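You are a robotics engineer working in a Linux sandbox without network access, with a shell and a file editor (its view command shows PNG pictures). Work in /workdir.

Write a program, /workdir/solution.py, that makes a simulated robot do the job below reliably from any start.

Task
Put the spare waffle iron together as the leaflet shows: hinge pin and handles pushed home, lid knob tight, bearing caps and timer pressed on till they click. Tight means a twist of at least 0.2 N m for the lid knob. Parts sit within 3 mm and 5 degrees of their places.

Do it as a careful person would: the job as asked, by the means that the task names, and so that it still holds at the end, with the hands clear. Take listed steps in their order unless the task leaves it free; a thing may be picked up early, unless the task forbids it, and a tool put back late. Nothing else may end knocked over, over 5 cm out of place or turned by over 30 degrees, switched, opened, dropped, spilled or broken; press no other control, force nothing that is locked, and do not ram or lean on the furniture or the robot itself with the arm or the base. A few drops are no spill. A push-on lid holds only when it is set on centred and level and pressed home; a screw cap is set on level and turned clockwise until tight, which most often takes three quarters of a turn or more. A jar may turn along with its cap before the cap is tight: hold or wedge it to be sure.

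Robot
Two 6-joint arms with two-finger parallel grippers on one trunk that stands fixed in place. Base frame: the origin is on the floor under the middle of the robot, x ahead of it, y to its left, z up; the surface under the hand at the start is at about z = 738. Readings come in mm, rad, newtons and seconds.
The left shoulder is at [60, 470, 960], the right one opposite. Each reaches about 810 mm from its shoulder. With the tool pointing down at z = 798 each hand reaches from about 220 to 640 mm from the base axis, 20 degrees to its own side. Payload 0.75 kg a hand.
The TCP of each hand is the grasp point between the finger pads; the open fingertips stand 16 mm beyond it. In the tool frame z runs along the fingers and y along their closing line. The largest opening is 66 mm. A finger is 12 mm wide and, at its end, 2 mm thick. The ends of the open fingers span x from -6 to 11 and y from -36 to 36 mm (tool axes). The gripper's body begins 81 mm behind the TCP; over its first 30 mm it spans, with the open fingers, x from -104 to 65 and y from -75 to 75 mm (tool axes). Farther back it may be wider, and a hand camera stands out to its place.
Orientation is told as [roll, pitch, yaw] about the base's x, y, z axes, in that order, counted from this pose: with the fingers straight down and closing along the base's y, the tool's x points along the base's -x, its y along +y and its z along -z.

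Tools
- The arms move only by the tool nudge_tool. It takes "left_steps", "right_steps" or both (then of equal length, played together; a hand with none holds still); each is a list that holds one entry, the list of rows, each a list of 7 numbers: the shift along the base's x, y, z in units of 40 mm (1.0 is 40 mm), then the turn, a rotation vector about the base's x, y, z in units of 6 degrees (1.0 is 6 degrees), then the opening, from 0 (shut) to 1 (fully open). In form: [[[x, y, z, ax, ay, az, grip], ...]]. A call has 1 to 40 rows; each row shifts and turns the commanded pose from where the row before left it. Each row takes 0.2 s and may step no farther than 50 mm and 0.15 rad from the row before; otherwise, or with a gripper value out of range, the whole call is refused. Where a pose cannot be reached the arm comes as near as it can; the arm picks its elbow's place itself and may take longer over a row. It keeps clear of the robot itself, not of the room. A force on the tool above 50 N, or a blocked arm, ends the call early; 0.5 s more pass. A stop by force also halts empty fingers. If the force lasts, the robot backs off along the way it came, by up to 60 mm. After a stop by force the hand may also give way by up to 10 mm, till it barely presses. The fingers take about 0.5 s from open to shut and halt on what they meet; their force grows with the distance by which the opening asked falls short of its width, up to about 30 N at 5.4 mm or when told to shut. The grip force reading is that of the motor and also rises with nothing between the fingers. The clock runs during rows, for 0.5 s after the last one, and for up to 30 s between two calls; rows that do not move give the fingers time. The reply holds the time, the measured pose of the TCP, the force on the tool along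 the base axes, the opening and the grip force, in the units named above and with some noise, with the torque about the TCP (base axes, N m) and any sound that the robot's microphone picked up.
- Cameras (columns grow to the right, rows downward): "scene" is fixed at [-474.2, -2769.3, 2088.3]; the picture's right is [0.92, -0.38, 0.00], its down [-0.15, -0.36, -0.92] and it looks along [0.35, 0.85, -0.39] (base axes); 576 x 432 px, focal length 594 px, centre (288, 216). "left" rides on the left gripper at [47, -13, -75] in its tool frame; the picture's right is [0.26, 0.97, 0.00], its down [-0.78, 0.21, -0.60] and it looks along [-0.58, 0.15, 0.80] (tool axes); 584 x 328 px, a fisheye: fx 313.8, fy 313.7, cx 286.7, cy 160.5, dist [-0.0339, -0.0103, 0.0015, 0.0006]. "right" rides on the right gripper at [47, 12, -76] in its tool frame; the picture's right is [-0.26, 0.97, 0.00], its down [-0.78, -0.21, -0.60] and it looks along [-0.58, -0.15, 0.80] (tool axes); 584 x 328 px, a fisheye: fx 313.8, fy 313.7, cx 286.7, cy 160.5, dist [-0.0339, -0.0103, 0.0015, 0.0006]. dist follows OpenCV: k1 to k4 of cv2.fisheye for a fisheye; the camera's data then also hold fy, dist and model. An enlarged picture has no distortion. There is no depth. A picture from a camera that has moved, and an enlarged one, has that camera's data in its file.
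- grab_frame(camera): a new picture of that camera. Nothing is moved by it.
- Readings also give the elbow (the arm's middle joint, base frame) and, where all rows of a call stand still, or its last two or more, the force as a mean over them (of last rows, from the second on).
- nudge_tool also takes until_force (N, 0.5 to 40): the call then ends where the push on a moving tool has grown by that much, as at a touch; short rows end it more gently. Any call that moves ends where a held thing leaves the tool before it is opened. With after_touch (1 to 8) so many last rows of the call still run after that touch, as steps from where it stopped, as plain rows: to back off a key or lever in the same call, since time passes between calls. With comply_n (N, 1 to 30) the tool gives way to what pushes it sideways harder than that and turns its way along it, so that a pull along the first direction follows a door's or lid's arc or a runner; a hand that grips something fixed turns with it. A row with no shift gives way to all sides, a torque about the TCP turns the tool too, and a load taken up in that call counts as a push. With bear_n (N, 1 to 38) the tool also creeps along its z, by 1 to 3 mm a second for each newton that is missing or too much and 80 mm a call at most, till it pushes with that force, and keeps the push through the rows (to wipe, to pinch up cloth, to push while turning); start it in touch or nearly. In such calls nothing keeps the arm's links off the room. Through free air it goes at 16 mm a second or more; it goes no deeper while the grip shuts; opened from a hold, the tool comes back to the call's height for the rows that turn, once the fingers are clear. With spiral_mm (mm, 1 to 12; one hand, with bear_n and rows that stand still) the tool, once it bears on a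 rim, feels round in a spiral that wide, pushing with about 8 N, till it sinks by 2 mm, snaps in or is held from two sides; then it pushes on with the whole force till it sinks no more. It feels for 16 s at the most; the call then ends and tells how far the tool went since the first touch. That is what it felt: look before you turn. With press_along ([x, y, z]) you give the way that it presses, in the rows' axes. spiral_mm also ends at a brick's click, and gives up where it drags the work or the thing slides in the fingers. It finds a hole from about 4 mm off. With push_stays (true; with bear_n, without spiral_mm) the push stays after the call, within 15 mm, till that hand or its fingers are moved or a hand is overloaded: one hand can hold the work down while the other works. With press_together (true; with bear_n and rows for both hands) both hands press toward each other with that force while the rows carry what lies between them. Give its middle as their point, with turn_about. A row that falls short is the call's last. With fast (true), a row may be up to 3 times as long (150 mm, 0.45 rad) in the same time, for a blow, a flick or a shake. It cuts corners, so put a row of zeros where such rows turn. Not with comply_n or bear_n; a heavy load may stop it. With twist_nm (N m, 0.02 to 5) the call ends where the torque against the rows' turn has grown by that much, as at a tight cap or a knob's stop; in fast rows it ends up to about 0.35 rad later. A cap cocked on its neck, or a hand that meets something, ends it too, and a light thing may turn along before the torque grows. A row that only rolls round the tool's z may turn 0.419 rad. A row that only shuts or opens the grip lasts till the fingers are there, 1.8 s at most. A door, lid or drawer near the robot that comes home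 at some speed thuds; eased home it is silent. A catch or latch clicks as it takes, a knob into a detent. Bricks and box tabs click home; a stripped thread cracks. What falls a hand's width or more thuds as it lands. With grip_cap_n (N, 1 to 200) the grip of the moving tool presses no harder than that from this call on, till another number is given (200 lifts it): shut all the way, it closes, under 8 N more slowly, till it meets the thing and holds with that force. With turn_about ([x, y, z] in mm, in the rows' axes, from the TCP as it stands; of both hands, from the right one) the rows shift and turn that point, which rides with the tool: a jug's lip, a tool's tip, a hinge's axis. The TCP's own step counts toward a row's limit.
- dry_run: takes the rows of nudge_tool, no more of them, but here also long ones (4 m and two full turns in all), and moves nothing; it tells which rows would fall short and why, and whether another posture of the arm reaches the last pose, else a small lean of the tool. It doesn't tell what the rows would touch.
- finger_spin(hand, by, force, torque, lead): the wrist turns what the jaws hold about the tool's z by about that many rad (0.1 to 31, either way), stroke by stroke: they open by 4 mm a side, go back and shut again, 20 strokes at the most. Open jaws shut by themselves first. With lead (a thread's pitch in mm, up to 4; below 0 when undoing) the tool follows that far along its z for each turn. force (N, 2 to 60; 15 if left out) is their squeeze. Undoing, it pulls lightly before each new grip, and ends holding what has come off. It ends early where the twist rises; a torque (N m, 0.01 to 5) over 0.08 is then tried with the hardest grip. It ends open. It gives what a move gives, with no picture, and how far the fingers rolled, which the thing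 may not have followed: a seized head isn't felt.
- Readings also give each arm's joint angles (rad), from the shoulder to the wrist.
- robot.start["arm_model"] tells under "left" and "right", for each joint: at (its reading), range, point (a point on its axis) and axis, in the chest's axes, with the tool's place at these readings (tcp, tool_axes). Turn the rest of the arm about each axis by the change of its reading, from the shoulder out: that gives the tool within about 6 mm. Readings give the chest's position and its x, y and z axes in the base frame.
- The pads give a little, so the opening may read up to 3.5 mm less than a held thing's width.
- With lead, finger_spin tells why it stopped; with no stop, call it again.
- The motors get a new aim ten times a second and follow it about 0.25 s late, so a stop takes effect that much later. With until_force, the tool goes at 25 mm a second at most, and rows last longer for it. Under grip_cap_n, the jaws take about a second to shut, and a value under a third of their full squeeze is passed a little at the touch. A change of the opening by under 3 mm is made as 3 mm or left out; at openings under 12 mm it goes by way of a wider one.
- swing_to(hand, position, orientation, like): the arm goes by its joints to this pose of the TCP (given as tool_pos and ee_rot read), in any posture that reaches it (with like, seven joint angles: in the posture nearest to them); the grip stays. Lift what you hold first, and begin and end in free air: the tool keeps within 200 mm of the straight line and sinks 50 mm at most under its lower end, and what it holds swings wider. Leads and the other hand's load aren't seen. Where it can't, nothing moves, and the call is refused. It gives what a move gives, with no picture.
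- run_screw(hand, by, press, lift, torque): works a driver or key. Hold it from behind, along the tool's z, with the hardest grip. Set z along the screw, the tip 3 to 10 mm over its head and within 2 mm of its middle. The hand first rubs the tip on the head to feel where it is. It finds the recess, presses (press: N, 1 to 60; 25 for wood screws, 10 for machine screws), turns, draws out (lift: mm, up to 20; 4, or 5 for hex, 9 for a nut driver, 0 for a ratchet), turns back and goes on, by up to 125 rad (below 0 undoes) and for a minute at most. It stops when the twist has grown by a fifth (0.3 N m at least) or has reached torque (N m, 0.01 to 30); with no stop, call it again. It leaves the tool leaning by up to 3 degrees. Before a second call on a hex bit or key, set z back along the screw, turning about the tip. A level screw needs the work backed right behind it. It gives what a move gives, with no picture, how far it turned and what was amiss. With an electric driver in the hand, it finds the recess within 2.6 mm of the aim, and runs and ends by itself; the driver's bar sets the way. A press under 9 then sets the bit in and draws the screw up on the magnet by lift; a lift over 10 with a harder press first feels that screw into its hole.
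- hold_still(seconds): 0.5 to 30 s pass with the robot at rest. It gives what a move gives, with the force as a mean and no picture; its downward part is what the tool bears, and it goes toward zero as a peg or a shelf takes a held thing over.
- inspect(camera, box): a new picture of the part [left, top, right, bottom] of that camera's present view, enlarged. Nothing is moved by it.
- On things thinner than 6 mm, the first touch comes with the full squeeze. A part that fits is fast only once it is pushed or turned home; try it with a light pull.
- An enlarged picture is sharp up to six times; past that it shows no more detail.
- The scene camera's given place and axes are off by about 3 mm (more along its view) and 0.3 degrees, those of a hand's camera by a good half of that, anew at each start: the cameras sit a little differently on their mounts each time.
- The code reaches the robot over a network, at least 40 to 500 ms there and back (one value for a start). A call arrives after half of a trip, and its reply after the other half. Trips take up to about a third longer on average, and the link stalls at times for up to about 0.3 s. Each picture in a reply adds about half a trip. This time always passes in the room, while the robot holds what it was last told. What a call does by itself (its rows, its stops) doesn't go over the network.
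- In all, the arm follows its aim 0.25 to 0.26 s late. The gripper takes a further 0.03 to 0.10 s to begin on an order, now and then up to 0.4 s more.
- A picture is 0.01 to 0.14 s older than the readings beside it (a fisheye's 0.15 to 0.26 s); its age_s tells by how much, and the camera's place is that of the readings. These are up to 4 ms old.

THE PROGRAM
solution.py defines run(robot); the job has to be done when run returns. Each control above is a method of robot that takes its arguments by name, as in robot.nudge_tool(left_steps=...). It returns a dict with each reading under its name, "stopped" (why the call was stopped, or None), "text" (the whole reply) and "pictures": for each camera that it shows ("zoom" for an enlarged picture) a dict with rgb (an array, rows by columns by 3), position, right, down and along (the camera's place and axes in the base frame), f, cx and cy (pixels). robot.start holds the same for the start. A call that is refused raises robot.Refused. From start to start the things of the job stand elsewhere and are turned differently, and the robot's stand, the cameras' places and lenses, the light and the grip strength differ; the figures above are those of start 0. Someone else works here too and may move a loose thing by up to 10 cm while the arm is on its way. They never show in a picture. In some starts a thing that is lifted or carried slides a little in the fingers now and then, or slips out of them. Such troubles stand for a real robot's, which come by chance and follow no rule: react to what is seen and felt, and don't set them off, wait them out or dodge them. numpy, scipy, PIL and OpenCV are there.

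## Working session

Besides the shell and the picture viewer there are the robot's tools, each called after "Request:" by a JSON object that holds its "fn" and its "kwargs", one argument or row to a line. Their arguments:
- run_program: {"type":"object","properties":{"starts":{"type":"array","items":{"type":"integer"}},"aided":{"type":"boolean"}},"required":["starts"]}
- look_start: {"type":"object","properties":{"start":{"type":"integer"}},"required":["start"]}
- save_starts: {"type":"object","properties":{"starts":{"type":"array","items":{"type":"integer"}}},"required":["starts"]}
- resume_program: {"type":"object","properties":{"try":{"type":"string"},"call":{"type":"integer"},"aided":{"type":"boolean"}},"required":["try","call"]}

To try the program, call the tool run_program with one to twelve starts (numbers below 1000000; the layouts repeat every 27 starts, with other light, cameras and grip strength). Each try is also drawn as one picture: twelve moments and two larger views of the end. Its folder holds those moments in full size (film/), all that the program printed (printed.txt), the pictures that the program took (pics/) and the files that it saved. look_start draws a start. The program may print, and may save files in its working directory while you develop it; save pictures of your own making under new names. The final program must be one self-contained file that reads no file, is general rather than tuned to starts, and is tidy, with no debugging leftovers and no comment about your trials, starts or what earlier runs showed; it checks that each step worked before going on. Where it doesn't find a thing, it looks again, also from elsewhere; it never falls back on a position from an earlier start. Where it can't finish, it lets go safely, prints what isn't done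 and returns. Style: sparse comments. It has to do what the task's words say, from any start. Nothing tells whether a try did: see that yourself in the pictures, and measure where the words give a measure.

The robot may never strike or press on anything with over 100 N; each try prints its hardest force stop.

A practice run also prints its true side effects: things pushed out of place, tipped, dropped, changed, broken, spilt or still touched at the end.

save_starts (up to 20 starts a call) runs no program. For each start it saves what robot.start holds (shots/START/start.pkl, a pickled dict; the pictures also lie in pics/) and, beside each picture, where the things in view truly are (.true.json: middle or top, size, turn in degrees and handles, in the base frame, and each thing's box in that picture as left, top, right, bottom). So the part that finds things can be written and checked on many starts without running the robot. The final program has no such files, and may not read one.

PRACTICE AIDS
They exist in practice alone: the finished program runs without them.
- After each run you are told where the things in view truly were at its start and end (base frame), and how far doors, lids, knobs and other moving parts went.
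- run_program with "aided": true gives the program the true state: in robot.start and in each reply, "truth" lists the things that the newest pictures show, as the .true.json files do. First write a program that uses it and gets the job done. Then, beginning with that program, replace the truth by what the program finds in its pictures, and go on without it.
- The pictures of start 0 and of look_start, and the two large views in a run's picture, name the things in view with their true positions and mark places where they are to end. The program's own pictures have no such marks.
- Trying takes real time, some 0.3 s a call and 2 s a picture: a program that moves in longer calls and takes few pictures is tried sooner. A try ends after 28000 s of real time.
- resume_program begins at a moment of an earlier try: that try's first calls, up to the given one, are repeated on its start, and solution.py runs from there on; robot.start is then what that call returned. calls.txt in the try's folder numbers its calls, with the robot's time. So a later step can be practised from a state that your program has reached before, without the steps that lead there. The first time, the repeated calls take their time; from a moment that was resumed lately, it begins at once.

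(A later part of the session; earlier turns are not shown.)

```bash
cd /workdir && for s in 0 2 4 17; do echo "--- $s"; grep -E "take|held w|now|!!|TROUBLE" runs/040_start$s/out.txt | cut -c1-120 | grep -v "now [04] "; done
```

```text
--- 0
== take lid right c30 r 397 tilt 0 slant 0
   held w23.5 (-0.9 -0.1 -0.4 | 0.3 0.1 0.7)
   now 10 w23.5 (-0.7 -0.2 -0.6 | 0.2 0.0 0.6)
   now 16 w23.5 (-0.8 -0.2 -0.5 | 0.2 0.2 0.6)
== take bossed grid left c62 r 597 tilt 10 slant 0
   held w21.2 (-5.7 0.1 -0.4 | 0.2 -0.8 -0.1)
   now 10 w21.2 (-5.6 0.1 -0.6 | 0.1 -0.7 -0.7)
   now 16 w21.2 (-5.6 0.1 -0.6 | 0.0 -0.7 -1.0)
== take drip pan right c97 r 629 tilt 30 slant 0
   held w3.7 (0.4 0.1 -1.1 | -0.7 1.2 -0.5)
   now 10 w3.7 (1.1 1.1 -4.4 | -0.1 2.7 -1.2)
   now 16 w3.7 (1.6 1.4 -6.4 | 0.1 3.8 -1.0)
== take eared grid left c135 r 513 tilt 0 slant 0
   held w27.9 (2.0 -0.0 0.9 | 0.4 8.6 0.1)
   now 10 w27.9 (2.7 -0.2 0.3 | 0.3 17.9 0.2)
   now 16 w27.9 (2.7 -0.2 0.4 | 0.3 20.6 0.2)
--- 2
== take lid right c30 r 327 tilt 0 slant 0
   held w23.7 (0.3 -0.1 -0.1 | 0.2 -2.9 0.3)
   now 10 w23.7 (0.8 -0.5 0.7 | -0.4 -10.2 0.2)
   now 16 w23.7 (0.4 -0.5 0.9 | -0.3 -11.5 0.2)
== take bossed grid left c64 r 644 tilt 30 slant 0
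   held w21.4 (0.1 0.2 -0.6 | -0.1 -0.6 0.0)
   now 10 w21.4 (0.2 0.2 -0.7 | -0.2 -0.8 -0.3)
   now 16 w21.4 (0.1 0.2 -0.6 | -0.3 -0.7 -0.4)
== take drip pan right c95 r 575 tilt 10 slant 0
   held w3.6 (1.4 0.2 1.0 | -1.6 0.9 -0.9)
   now 10 w3.6 (1.3 -0.3 1.0 | -2.5 3.8 0.7)
   now 16 w3.6 (1.4 -0.3 0.8 | -2.5 4.0 0.8)
== take eared grid left c131 r 554 tilt 0 slant 0
   held w27.7 (0.9 -0.0 -0.6 | -0.1 9.0 -0.1)
   now 10 w27.7 (1.9 -0.2 -1.7 | 0.2 19.5 0.1)
   now 16 w27.7 (2.0 -0.2 -1.6 | 0.3 22.0 0.2)
--- 4
== take lid right c30 r 426 tilt 0 slant 0
   held w23.5 (0.4 0.0 -1.0 | -0.0 0.5 0.4)
   now 10 w23.5 (0.6 0.2 -1.1 | 0.1 0.4 0.5)
   now 16 w23.5 (0.4 0.1 -1.0 | 0.0 0.6 0.5)
== take bossed grid left c62 r 669 tilt 30 slant 0
   held w21.1 (-1.4 0.2 -0.2 | 0.1 -0.1 -0.1)
   now 10 w21.1 (-1.3 0.1 -0.2 | -0.1 -0.1 -0.1)
   now 16 w21.1 (-1.3 0.1 -0.2 | -0.1 -0.1 -0.0)
== take drip pan right c98 r 682 tilt 40 slant 0
   held w3.7 (-0.3 -0.1 0.7 | 0.6 0.2 1.0)
   now 10 w3.7 (2.9 0.6 1.0 | 1.6 1.6 -2.1)
   now 16 w3.7 (4.6 0.5 0.3 | 1.6 0.9 -2.2)
== take eared grid left c128 r 636 tilt 20 slant 0
   held w27.5 (-3.2 -0.0 -2.9 | 0.2 8.6 0.3)
   now 10 w27.5 (-1.5 -0.3 -6.3 | 0.4 18.4 0.2)
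   now 16 w27.5 (-1.9 -0.4 -5.8 | 0.5 19.4 0.0)
--- 17
== take lid right c30 r 406 tilt 0 slant 0
   held w23.7 (0.4 -0.1 -0.7 | -0.1 0.2 0.3)
   now 10 w23.7 (0.2 -0.5 -0.6 | -0.4 0.5 0.3)
   now 16 w23.7 (0.2 -0.6 -0.5 | -0.4 0.4 0.3)
== take bossed grid left c61 r 647 tilt 30 slant 0
   held w21.2 (-2.3 0.1 0.5 | 0.1 -0.4 -0.1)
   now 10 w21.2 (-2.5 0.3 0.6 | -0.1 -0.5 -0.6)
   now 16 w21.2 (-2.5 0.3 0.7 | -0.2 -0.5 -0.8)
== take drip pan right c96 r 624 tilt 20 slant 0
   held w4.2 (0.2 0.0 0.3 | 1.4 2.4 0.6)
   now 10 w4.2 (-0.3 -0.0 2.7 | 2.3 2.3 0.6)
   now 16 w4.4 (-0.8 -0.5 5.9 | 2.1 1.7 0.3)
== take eared grid left c130 r 595 tilt 10 slant 0
   held w27.9 (-3.2 -0.2 -2.7 | 4.5 7.7 2.8)
   now 10 w27.7 (-2.8 -0.4 -3.2 | 4.2 15.9 1.4)
   now 16 w27.7 (-2.8 -0.4 -3.1 | 3.9 16.3 1.5)
```

```bash
cd /workdir && wc -l src/*.py && cat mk.sh && cat src/a_core.py
```

```text
   218 src/a_core.py
   182 src/b_shape.py
   113 src/c_edge.py
   167 src/d_parts.py
    44 src/dev_kin.py
   177 src/dev_log.py
    82 src/dev_min.py
   162 src/e_belief.py
   207 src/f_arm.py
   138 src/g_find.py
   346 src/h_world.py
   259 src/i_survey.py
   324 src/j_hands.py
   254 src/k_table.py
   261 src/l_fit.py
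   382 src/m_job.py
  3316 total
#!/bin/bash
# usage: mk.sh extra files...
cat src/[a-z]_*.py "$@" > solution.py && python -m py_compile solution.py && wc -l solution.py
import cv2
import numpy as np
from scipy.spatial import ConvexHull, cKDTree
from scipy.spatial.transform import Rotation

DEG = np.pi / 180
EX, EY, EZ = np.eye(3)
SIDE = {"left": 1.0, "right": -1.0}
DOWN = np.diag([-1.0, 1.0, -1.0])
UPPER, UPPER_LEAN, FORE, HAND = 305.94, 0.1974, 300.0, 199.8
Q_LOW = np.array([-3.054, -1.815, 0.035, -3.054, -1.832, -3.054])
Q_HIGH = np.array([3.054, 1.221, 3.106, 3.054, 2.199, 3.054])


def vec(*a):
    return np.array(a, float)


def unit(v):
    v = np.asarray(v, float)
    return v / max(np.linalg.norm(v), 1e-12)


def wrap(a, period=2 * np.pi):
    return (a + period / 2) % period - period / 2


def rot(v):
    return cv2.Rodrigues(np.asarray(v, float).reshape(3, 1))[0]


def rotvec(R):
    return Rotation.from_matrix(R).as_rotvec()


def rx(a):
    c, s = np.cos(a), np.sin(a)
    return np.array([[1, 0, 0], [0, c, -s], [0, s, c]])


def ry(a):
    c, s = np.cos(a), np.sin(a)
    return np.array([[c, 0, s], [0, 1, 0], [-s, 0, c]])


def rz(a):
    c, s = np.cos(a), np.sin(a)
    return np.array([[c, -s, 0], [s, c, 0], [0, 0, 1]])


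def pose(p=(0, 0, 0), R=None):
    T = np.eye(4)
    T[:3, 3] = p
    if R is not None:
        T[:3, :3] = R
    return T


def flat(x, y, z, yaw=0.0):
    return pose((x, y, z), rz(yaw))


def inv(T):
    return pose(-T[:3, :3].T @ T[:3, 3], T[:3, :3].T)


def apply(T, P):
    return np.asarray(P, float) @ T[:3, :3].T + T[:3, 3]


def shifted(T, d):
    return pose(T[:3, 3] + d, T[:3, :3])


def yaw_of(T):
    return np.arctan2(T[1, 0] - T[0, 1], T[0, 0] + T[1, 1])


def gap(A, B):
    return np.linalg.norm(A[:3, 3] - B[:3, 3]), np.linalg.norm(rotvec(A[:3, :3] @ B[:3, :3].T))


def blend(A, B, t):
    turn = rotvec(B[:3, :3] @ A[:3, :3].T)
    return pose(A[:3, 3] + t * (B[:3, 3] - A[:3, 3]), rot(t * turn) @ A[:3, :3])


def skew(w):
    return np.array([[0, -w[2], w[1]], [w[2], 0, -w[0]], [-w[1], w[0], 0]])


def screw(x):
    """The pose that a twist (shift, turn) leads to."""
    K = skew(x[3:])
    return pose((np.eye(3) + K / 2 + K @ K / 6) @ x[:3], rot(x[3:]))


def unscrew(T):
    w = rotvec(T[:3, :3])
    K = skew(w)
    return np.r_[np.linalg.solve(np.eye(3) + K / 2 + K @ K / 6, T[:3, 3]), w]


def adjoint(T):
    R = T[:3, :3]
    return np.block([[R, skew(T[:3, 3]) @ R], [np.zeros((3, 3)), R]])


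def spread(x, y, z, roll, pitch, yaw):
    """A covariance from deviations in mm and degrees."""
    return np.diag(vec(x, y, z, roll * DEG, pitch * DEG, yaw * DEG) ** 2)


def shoulder(hand):
    return vec(60, 470 * SIDE[hand], 960)


def outreach(hand, T):
    return np.linalg.norm((T[:3, 3] - shoulder(hand))[:2])


def arm_points(hand, q):
    """Elbow, wrist and tool pose for six joint angles."""
    s = SIDE[hand]
    base = rz(-s * q[0])
    elbow = shoulder(hand) + base @ ry(q[1] + UPPER_LEAN)[:, 2] * UPPER
    R = base @ ry(q[1] + q[2])
    wrist = elbow + R[:, 2] * FORE
    R = R @ rz(-s * q[3]) @ ry(q[4]) @ rz(-s * q[5])
    return elbow, wrist, pose(wrist + R[:, 2] * HAND, R)


def forward(hand, q):
    return arm_points(hand, q)[2]


def arm_axes(hand, q):
    """Each joint's axis and a point on it, and the tool pose."""
    s = SIDE[hand]
    elbow, wrist, T = arm_points(hand, q)
    across = rz(-s * q[0])[:, 1]
    fore = (wrist - elbow) / FORE
    axes = np.array([-s * EZ, across, across, -s * fore, rot(-s * q[3] * fore) @ across, -s * T[:3, 2]])
    return axes, np.array([shoulder(hand), shoulder(hand), elbow, wrist, wrist, wrist]), T


def torques(hand, q, force, at=(0, 0, 0)):
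    """Joint torques (N m) from a force on a point of the tool."""
    axes, points, T = arm_axes(hand, q)
    return np.cross(axes, apply(T, at) - points) @ force / 1000


def weight_torques(hand, q):
    axes, points, T = arm_axes(hand, q)
    centres = np.array([(points[1] + points[2]) / 2, (points[2] + points[3]) / 2, apply(T, (0, 0, -120))])
    lever = np.cross(axes[:, None], centres[None] - points[:, None])[..., 2]
    return -(lever * (np.arange(6)[:, None] <= [1, 2, 5])) @ vec(8, 8, 9) / 1000


def joints_for(hand, T, margin=0.0):
    """Joint angles with the elbow up and the wrist bent down, or None."""
    s = SIDE[hand]
    w = T[:3, 3] - HAND * T[:3, 2] - shoulder(hand)
    d = np.linalg.norm(w)
    if not 120 < d < UPPER + FORE - 0.5:
        return None
    yaw = np.arctan2(w[1], w[0])
    aim = np.arctan2(np.hypot(w[0], w[1]), w[2])
    upper = aim - np.arccos((UPPER ** 2 + d * d - FORE ** 2) / (2 * UPPER * d))
    fore = aim + np.arccos((FORE ** 2 + d * d - UPPER ** 2) / (2 * FORE * d))
    M = (rz(yaw) @ ry(fore)).T @ T[:3, :3]
    q = vec(-s * yaw, upper - UPPER_LEAN, fore - upper + UPPER_LEAN, -s * np.arctan2(M[1, 2], M[0, 2]),
            np.arccos(np.clip(M[2, 2], -1, 1)), -s * np.arctan2(M[2, 1], -M[2, 0]))
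    if np.any(q < Q_LOW + margin) or np.any(q > Q_HIGH - margin):
        return None
    return q


class Camera:
    def __init__(self, pic):
        self.rgb = pic.get("rgb")
        R = np.array([pic["right"], pic["down"], pic["along"]], float).T
        u, _, v = np.linalg.svd(R)
        self.T = pose(pic["position"], u @ v)
        self.f = vec(pic["f"], pic.get("fy", pic["f"]))
        self.c = vec(pic["cx"], pic["cy"])
        self.dist = np.array(pic["dist"], float) if pic.get("model") == "fisheye" else None

    def _bend(self, th):
        t = th * th
        k = self.dist
        return th * (1 + t * (k[0] + t * (k[1] + t * (k[2] + t * k[3]))))

    def pixels(self, P):
        """Pixels of points given in the camera's own axes."""
        if self.dist is None:
            return P[..., :2] / np.maximum(P[..., 2:], 1e-3) * self.f + self.c
        r = np.maximum(np.hypot(P[..., 0], P[..., 1]), 1e-9)
        scale = self._bend(np.minimum(np.arctan2(r, P[..., 2]), 1.5)) / r
        return P[..., :2] * scale[..., None] * self.f + self.c

    def project(self, P):
        return self.pixels(apply(inv(self.T), P))

    def rays(self, uv):
        m = (np.asarray(uv, float) - self.c) / self.f
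        if self.dist is not None:
            r = np.maximum(np.linalg.norm(m, axis=-1), 1e-9)
            th = r.copy()
            for _ in range(6):
                th = th + (r - self._bend(th))
            m = m * (np.tan(np.minimum(th, 1.5)) / r)[..., None]
        d = np.concatenate([m, np.ones(m.shape[:-1] + (1,))], -1) @ self.T[:3, :3].T
        return d / np.linalg.norm(d, axis=-1, keepdims=True)

    def on_level(self, uv, z):
        d = self.rays(uv)
        return self.T[:3, 3] + d * ((z - self.T[2, 3]) / d[..., 2])[..., None]
```

```bash
cd /workdir && cat src/h_world.py
```

```text
# ---------------------------------------------------------------- moving and looking

class Trouble(Exception):
    """A step that did not work."""


class Part(Body):
    def __init__(self, belief, kind, parent, local, cov):
        super().__init__(belief, parent, local, cov, kind.shape)
        self.kind, self.fitted, self.trust, self.sense, self.rested = kind, False, 1, 0.0, local

    def centre(self):
        return apply(self.pose(), self.shape.middle)

    def rides_on(self, body):
        return self.parent is body or (isinstance(self.parent, Part) and self.parent.rides_on(body))


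def alike(kind, T):
    """All poses in which a part looks as at T."""
    turns = kind.turns or 24
    return [T @ flat(0, 0, 0, 2 * np.pi * k / turns) for k in range(turns)]


def seen_from(T, cov):
    """A covariance given at the pose T of a body's axes, in the body's own axes."""
    return adjoint(T) @ cov @ adjoint(T).T


def lying(local, shift, turn):
    return seen_from(pose(R=local[:3, :3].T), spread(shift, shift, 0.15, 0.05, 0.05, turn))


class Room:
    """What one arm and its load have to keep clear of."""

    def __init__(self, world, arm, partner=True, without=None):
        self.arm, self.floor, self.partner = arm, world.table.local[2, 3], partner
        other = world.other(arm)
        things = [apply(p.pose(), p.kind.skin) for p in world.parts if not p.rides_on(arm) and p is not without]
        self.things = cKDTree(np.vstack([world.leaflet] + things), balanced_tree=False)
        self.other_hand = cKDTree(apply(other.pose(), hand_points(other.width)))
        self.other_limbs = cKDTree(other.limbs())

    def from_partner(self, q, P=None):
        P, limbs = apply(self.arm.pose(q), hand_points(66))[::3] if P is None else P, self.arm.limbs(q)
        return min(nearest(self.other_hand, P, 65).min() - 25, nearest(self.other_limbs, P, 110).min() - 70,
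                   nearest(self.other_hand, limbs, 110).min() - 70, nearest(self.other_limbs, limbs, 150).min() - 110)

    def clearance(self, q, width, load=None):
        """How far the arm at q stays from everything, up to 40 mm; load is points in the tool's axes."""
        P = hand_points(width)
        slack = np.clip(-0.12 * (P[:, 2] + 15), 0, 9)
        if load is not None:
            P, slack = np.vstack([P, load]), np.r_[slack, np.zeros(len(load))]
        P = apply(self.arm.pose(q), P)
        return min(self.from_partner(q, P[::3]) if self.partner else 40, (nearest(self.things, P, 50) - slack).min(),
                   nearest(self.things, self.arm.limbs(q), 90).min() - 50, (P[:, 2] - slack).min() - self.floor, 40)


def nearest(tree, points, most):
    return tree.query(points, distance_upper_bound=most)[0]


class Rig:
    """The robot with what it knows of the table."""

    def __init__(self, robot):
        self.robot, self.belief = robot, Belief()
        self.left, self.right = self.arms = [Arm(hand, robot.start, self.belief) for hand in SIDE]
        self.table = Body(self.belief, None, flat(0, 0, 740), spread(0, 0, 7, 0, 0, 0))
        self.parts, self.lost, self.leaflet, self.clicks, self.pops = [], [], np.zeros((1, 3)), 0, 0

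    def other(self, arm):
        return self.right if arm is self.left else self.left

    def note(self, reply):
        for arm in self.arms:
            arm.note(reply)
        self.reply = reply
        heard = str(reply.get("heard"))
        self.clicks += heard.count("snap") + heard.count("click")
        self.pops += heard.count("pop")
        return reply

    def send(self, plans, **how):
        """Plays rows for one or both arms; False if they were cut short."""
        count = max(len(rows) for rows in plans.values())
        for first in range(0, count, 40):
            steps = {arm.hand + "_steps": [(rows + arm.still(count - len(rows)))[first:first + 40]]
                     for arm, rows in plans.items()}
            reply = self.note(self.robot.nudge_tool(**steps, **how))
            short = bool(reply["stopped"]) or any("out of reach" in key for key in reply)
            if short or "bear_n" in how or "comply_n" in how:
                for arm in plans:
                    arm.lose_track()
            for arm in plans:
                if arm.held and "left the tool" in str(reply["stopped"]) and f"{arm.hand} hand" in reply["stopped"]:
                    arm.slipped = True
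                    raise Trouble(f"the {arm.held.kind.name} slipped out")
            if short:
                return False
        return True

    def get_in_step(self, arm):
        """Rows count from the robot's own aim; a swing on the spot makes that known again."""
        if not arm.in_step:
            T = arm.command
            try:
                self.note(self.robot.swing_to(
                    hand=arm.hand, position=T[:3, 3].tolist(), like=np.insert(arm.q, 2, 0).tolist(),
                    orientation=Rotation.from_matrix(T[:3, :3] @ DOWN).as_euler("xyz").tolist()))
                arm.in_step = True
            except self.robot.Refused:
                pass

    def set_grip(self, arm, width):
        arm.grip = float(np.clip(width / 66, 0, 1))
        self.send({arm: arm.still(4)})

    def line(self, arm, A, B, step):
        far, turned = gap(A, B)
        n = int(max(far / step, turned * 300 / step)) + 1
        path = [arm.joints(blend(A, B, (k + 1) / n), 0.0) for k in range(n)]
        return None if any(q is None for q in path) else path

    def glide(self, arm, T, step=12.0, **how):
        """A straight move of the tool."""
        path = None if T is None else self.line(arm, arm.pose(), T, step)
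        if path is None:
            raise Trouble(f"the {arm.hand} hand does not reach")
        self.get_in_step(arm)
        free = self.send({arm: arm.rows(path) + arm.still(2)}, **how)
        if free and arm.touching is None:
            arm.learn()
        return free

    def play(self, arm, poses, push=(0, 0, 0)):
        """Goes through some poses, a row for each, with a steady push."""
        path = [arm.joints(T, 0.0) for T in poses]
        if any(q is None for q in path):
            raise Trouble(f"the {arm.hand} hand does not reach")
        self.get_in_step(arm)
        arm.pushing = vec(*push)
        self.send({arm: arm.rows(path, [arm.pushing] * len(path)) + arm.still(1)})

    def settle(self, arm, goal, within=0.8, tries=4):
        """Repeats small moves till the tool is at the pose that goal() gives."""
        for _ in range(tries):
            far, turned = gap(arm.pose(), goal())
            if far < within and turned < within * DEG:
                break
            self.glide(arm, goal(), 6.0)

    def load_of(self, arm):
        carried = [apply(inv(arm.pose()) @ p.pose(), p.kind.coarse) for p in self.parts if p.rides_on(arm)]
        return thinned(np.vstack(carried), 12.0) if carried else None

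    def raised(self, arm, T, height):
        """A pose above T, drawn in towards the shoulder as far as it has to be."""
        inward = unit((shoulder(arm.hand) - T[:3, 3]) * (1, 1, 0))
        return next((B for B in (shifted(T, height * EZ + inward * d) for d in range(0, 200, 20))
                     if arm.joints(B) is not None), None)

    def climb(self, arm, q, aside, height, step):
        """Legs that lead from q a step aside and then straight up; None if they are out of reach."""
        legs, A = [], arm.pose(q)
        for shift, up in ((aside, min(height, 25) * any(aside)), (0 * aside, height)):
            if any(shift) or up:
                B = self.raised(arm, shifted(A, shift), up)
                legs.append(None if B is None else self.line(arm, A, B, step))
                if legs[-1] is None:
                    return None
                A = B
        return legs

    def route(self, arm, q, room):
        """Legs of a way to q: up, across by the joints and down, with a step aside where that is needed."""
        load, step = self.load_of(arm), 34.0 if arm.held is None else 24.0
        width, dice, heights = max(arm.width, 66 * arm.grip), self.belief.dice, (0, 50, 110, 180, 260)
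        ends = [(arm.pose(e)[:3, 3], min(room.clearance(e, width, load), 18) - 2) for e in (arm.q, q)]
        ways = [(0 * EZ, a, 0 * EZ, b) for a, b in sorted(((a, b) for a in heights for b in heights), key=sum)]
        ways += [(vec(*dice.randn(2), 0) * (50 + k / 2), dice.choice(heights), vec(*dice.randn(2), 0) * 70 * (k % 3 == 2),
                  dice.choice(heights)) for k in range(240)]
        best = -99, None
        for aside, up, beside, down in ways:
            rise, fall = self.climb(arm, arm.q, aside, up, 0.7 * step), self.climb(arm, q, beside, down, 0.7 * step)
            if rise is None or fall is None:
                continue
            a, fall = rise[-1][-1] if rise else arm.q, sum(fall, [q])[::-1]
            n = int(max(np.abs(fall[0] - a) * (650, 650, 500, 300, 300, 270)) / step) + 1
            legs = rise + [list(np.linspace(a, fall[0], n + 1)[1:]), fall[1:]]
            worst, path = 0, sum(legs, [])
            for p in path[2::4] + path[::4] + path[1::2]:
                need = min([18] + [c + 0.12 * np.linalg.norm(arm.pose(p)[:3, 3] - at) for at, c in ends])
                worst = min(worst, room.clearance(p, width, load) - need)
                if worst < best[0]:
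                    break
            if worst > best[0]:
                best = worst, legs
            if worst > -2 * any(aside) - 0.01:
                break
        return best[1] if best[0] > -7 else None

    def travel(self, arm, T):
        q = arm.joints(T)
        legs = None if q is None else self.route(arm, q, Room(self, arm))
        if legs is None:
            raise Trouble(f"no free way for the {arm.hand} hand")
        self.get_in_step(arm)
        arm.watched = None
        rows = sum((arm.rows(leg) + arm.still(2) for leg in legs if leg), [])
        if not self.send({arm: rows}):
            raise Trouble(f"the {arm.hand} hand was stopped on its way")
        arm.learn()

    def rest(self, arm):
        T = pose((280, 480 * SIDE[arm.hand], 1030), DOWN)
        if arm.touching is None and gap(arm.pose(), T)[0] > 40:
            self.travel(arm, T)

    def viewpoints(self, arm, target, distance, steepness, pixel=(290, 115)):
        """Reachable tool poses that show the target from the given steepness, the handiest first."""
        ray = arm.eye.local[:3, :3] @ arm.lens.T[:3, :3].T @ arm.lens.rays(pixel)
        side = unit(np.cross(ray, EX))
        M = np.array([ray, side, np.cross(ray, side)])
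        outward, found = np.arctan2(*(target - shoulder(arm.hand))[1::-1]), []
        for elevation in steepness:
            for bearing in outward + np.arange(-90, 91, 15) * DEG:
                for roll in (0, -0.5, 0.5):
                    R = rz(bearing) @ ry(elevation * DEG) @ rx(roll) @ M
                    T = pose(target - R @ (ray * distance + arm.eye.local[:3, 3]), R)
                    q = arm.joints(T, 0.12)
                    if q is not None:
                        found.append((abs(q[3]) + 0.5 * abs(q[5]) + 0.015 * abs(elevation - steepness[0]), T))
        return [T for _, T in sorted(found, key=lambda f: f[0])]

    def go_to_any(self, arm, poses):
        room = Room(self, arm)
        for T in poses:
            if room.clearance(arm.joints(T), 66, self.load_of(arm)) > 25:
                try:
                    self.travel(arm, T)
                    return True
                except Trouble:
                    pass
        return False

    def picture(self, arm, at=None, size=None):
        """A view of the hand's camera; if a point is given, enlarged to so many mm around it."""
        limit, half = vec(*arm.lens.rgb.shape[1::-1]), np.inf
        if at is not None:
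            P = apply(inv(arm.eye.pose()), at)
            half = max(size / 2 * arm.lens.f[0] / np.linalg.norm(P), 45)
        if half > 0.7 * limit[1]:
            pic = self.robot.grab_frame(camera=arm.hand)["pictures"][arm.hand]
        else:
            half = min(half, limit[1] / 2)
            middle = np.clip(arm.lens.pixels(P), half, limit - half)
            box = np.r_[middle - half, middle + half].astype(int).tolist()
            pic = self.robot.inspect(camera=arm.hand, box=box)["pictures"]["zoom"]
        view = View(pic)
        view.arm = arm
        arm.mask(view)
        return view

    def pictures(self, arms, at, size):
        """Views of a point by those hands that have it before their cameras."""
        for arm in arms:
            P = apply(inv(arm.eye.pose()), at)
            off = np.abs(arm.lens.pixels(P) - arm.lens.c) - 0.3 * size * arm.lens.f[0] / np.linalg.norm(P)
            if np.all(off < arm.lens.c) and np.linalg.norm(P) < 700:
                yield self.picture(arm, at, size)

    def in_the_way(self, view, part):
        back, other = inv(view.arm.eye.pose()), self.other(view.arm)
        sight = unit(apply(back, part.centre()))
        near = [(p.shape, back @ p.pose()) for p in self.parts if p is not part and np.linalg.norm(
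            np.cross(sight, apply(back, p.centre()))) < p.shape.size + part.shape.size]
        return near + [(hand_shape(other.width), back @ other.pose())]

    def expect(self, view, part):
        C, _, S = self.belief.relative(view.arm.eye, part)
        return Fit(view, part.shape, C, S, self.in_the_way(view, part))

    def measure(self, view, part, least=0.41):
        """Fits a part to a view and takes that in; None if the view does not show enough of it."""
        fit = self.expect(view, part)
        if fit.trace().weight.sum() < 14:
            return None
        fit = fit.best(self.belief.dice)
        good = bool(fit.shown > 12 and fit.match - 0.006 * fit.strain > least and fit.strain < 35)
        if good:
            self.belief.take(view.arm.eye, part, fit)
        self.record(view, part, fit, good)
        return good

    def record(self, view, part, fit, good):
        pass

    def search(self, view, parts, loosen, leeways=(3, 8)):
        """Measures parts; if none of them fits, again with the leeway that loosen gives."""
        results = [self.measure(view, p) for p in parts]
        if any(results) or all(r is None for r in results):
            return any(results)
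        kept = self.belief.P.copy()
        for much in leeways:
            loosen(much)
            if any([self.measure(view, p, 0.46 + 0.004 * much) for p in parts]):
                return True
        self.belief.P = kept
        return False

    def unsettle(self, much=1.0):
        """A touch may have shifted the work, and its parts within their play."""
        play = {FRAME: spread(1, 1, 0.02, 0.01, 0.01, 0.4) * much ** 2, HOUSING: spread(0.5, 0.1, 0.1, 0.2, 0.03, 0.03),
                LID: seen_from(pose((-116, 0, 10)), spread(0.3, 0.3, 0.1, 0.1, 0.05, 0.5))}
        for part in self.parts:
            if part.fitted:
                part.loosen(play.get(part.kind, spread(0.2, 0.2, 0.1, 0.2, 0.2, 0.3)))

    def measure_work(self, view, but=None, leeways=(3, 8)):
        """Measures what is built so far, beginning with the parts that show most."""
        shown = {p: self.expect(view, p).trace(2000).weight.sum() for p in self.parts if p.fitted and p is not but}
        built = sorted((p for p in shown if shown[p] >= 14), key=lambda p: -shown[p])
        seen = self.search(view, built[:2], self.unsettle, leeways)
        return any([self.measure(view, p) for p in built[2:]]) or seen

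    def lose(self, part):
        self.parts.remove(part)
        self.lost.append(part)
        part.fitted = False
        return Trouble(f"the {part.kind.name} is not where it was")

    def calibrate_mount(self, arm):
        for width in (40, 66):
            self.set_grip(arm, width)
            view = self.picture(arm, arm.pose()[:3, 3], 95)
            view.free = view.rgb.max(2) > 0
            C, _, S = self.belief.relative(arm.eye, arm.fingers)
            fit = Fit(view, finger_edges(arm.width), C, S).best(self.belief.dice)
            if fit.match > 0.45:
                self.belief.take(arm.eye, arm.fingers, fit)
            self.record(view, arm.fingers, fit, fit.match > 0.45)
```

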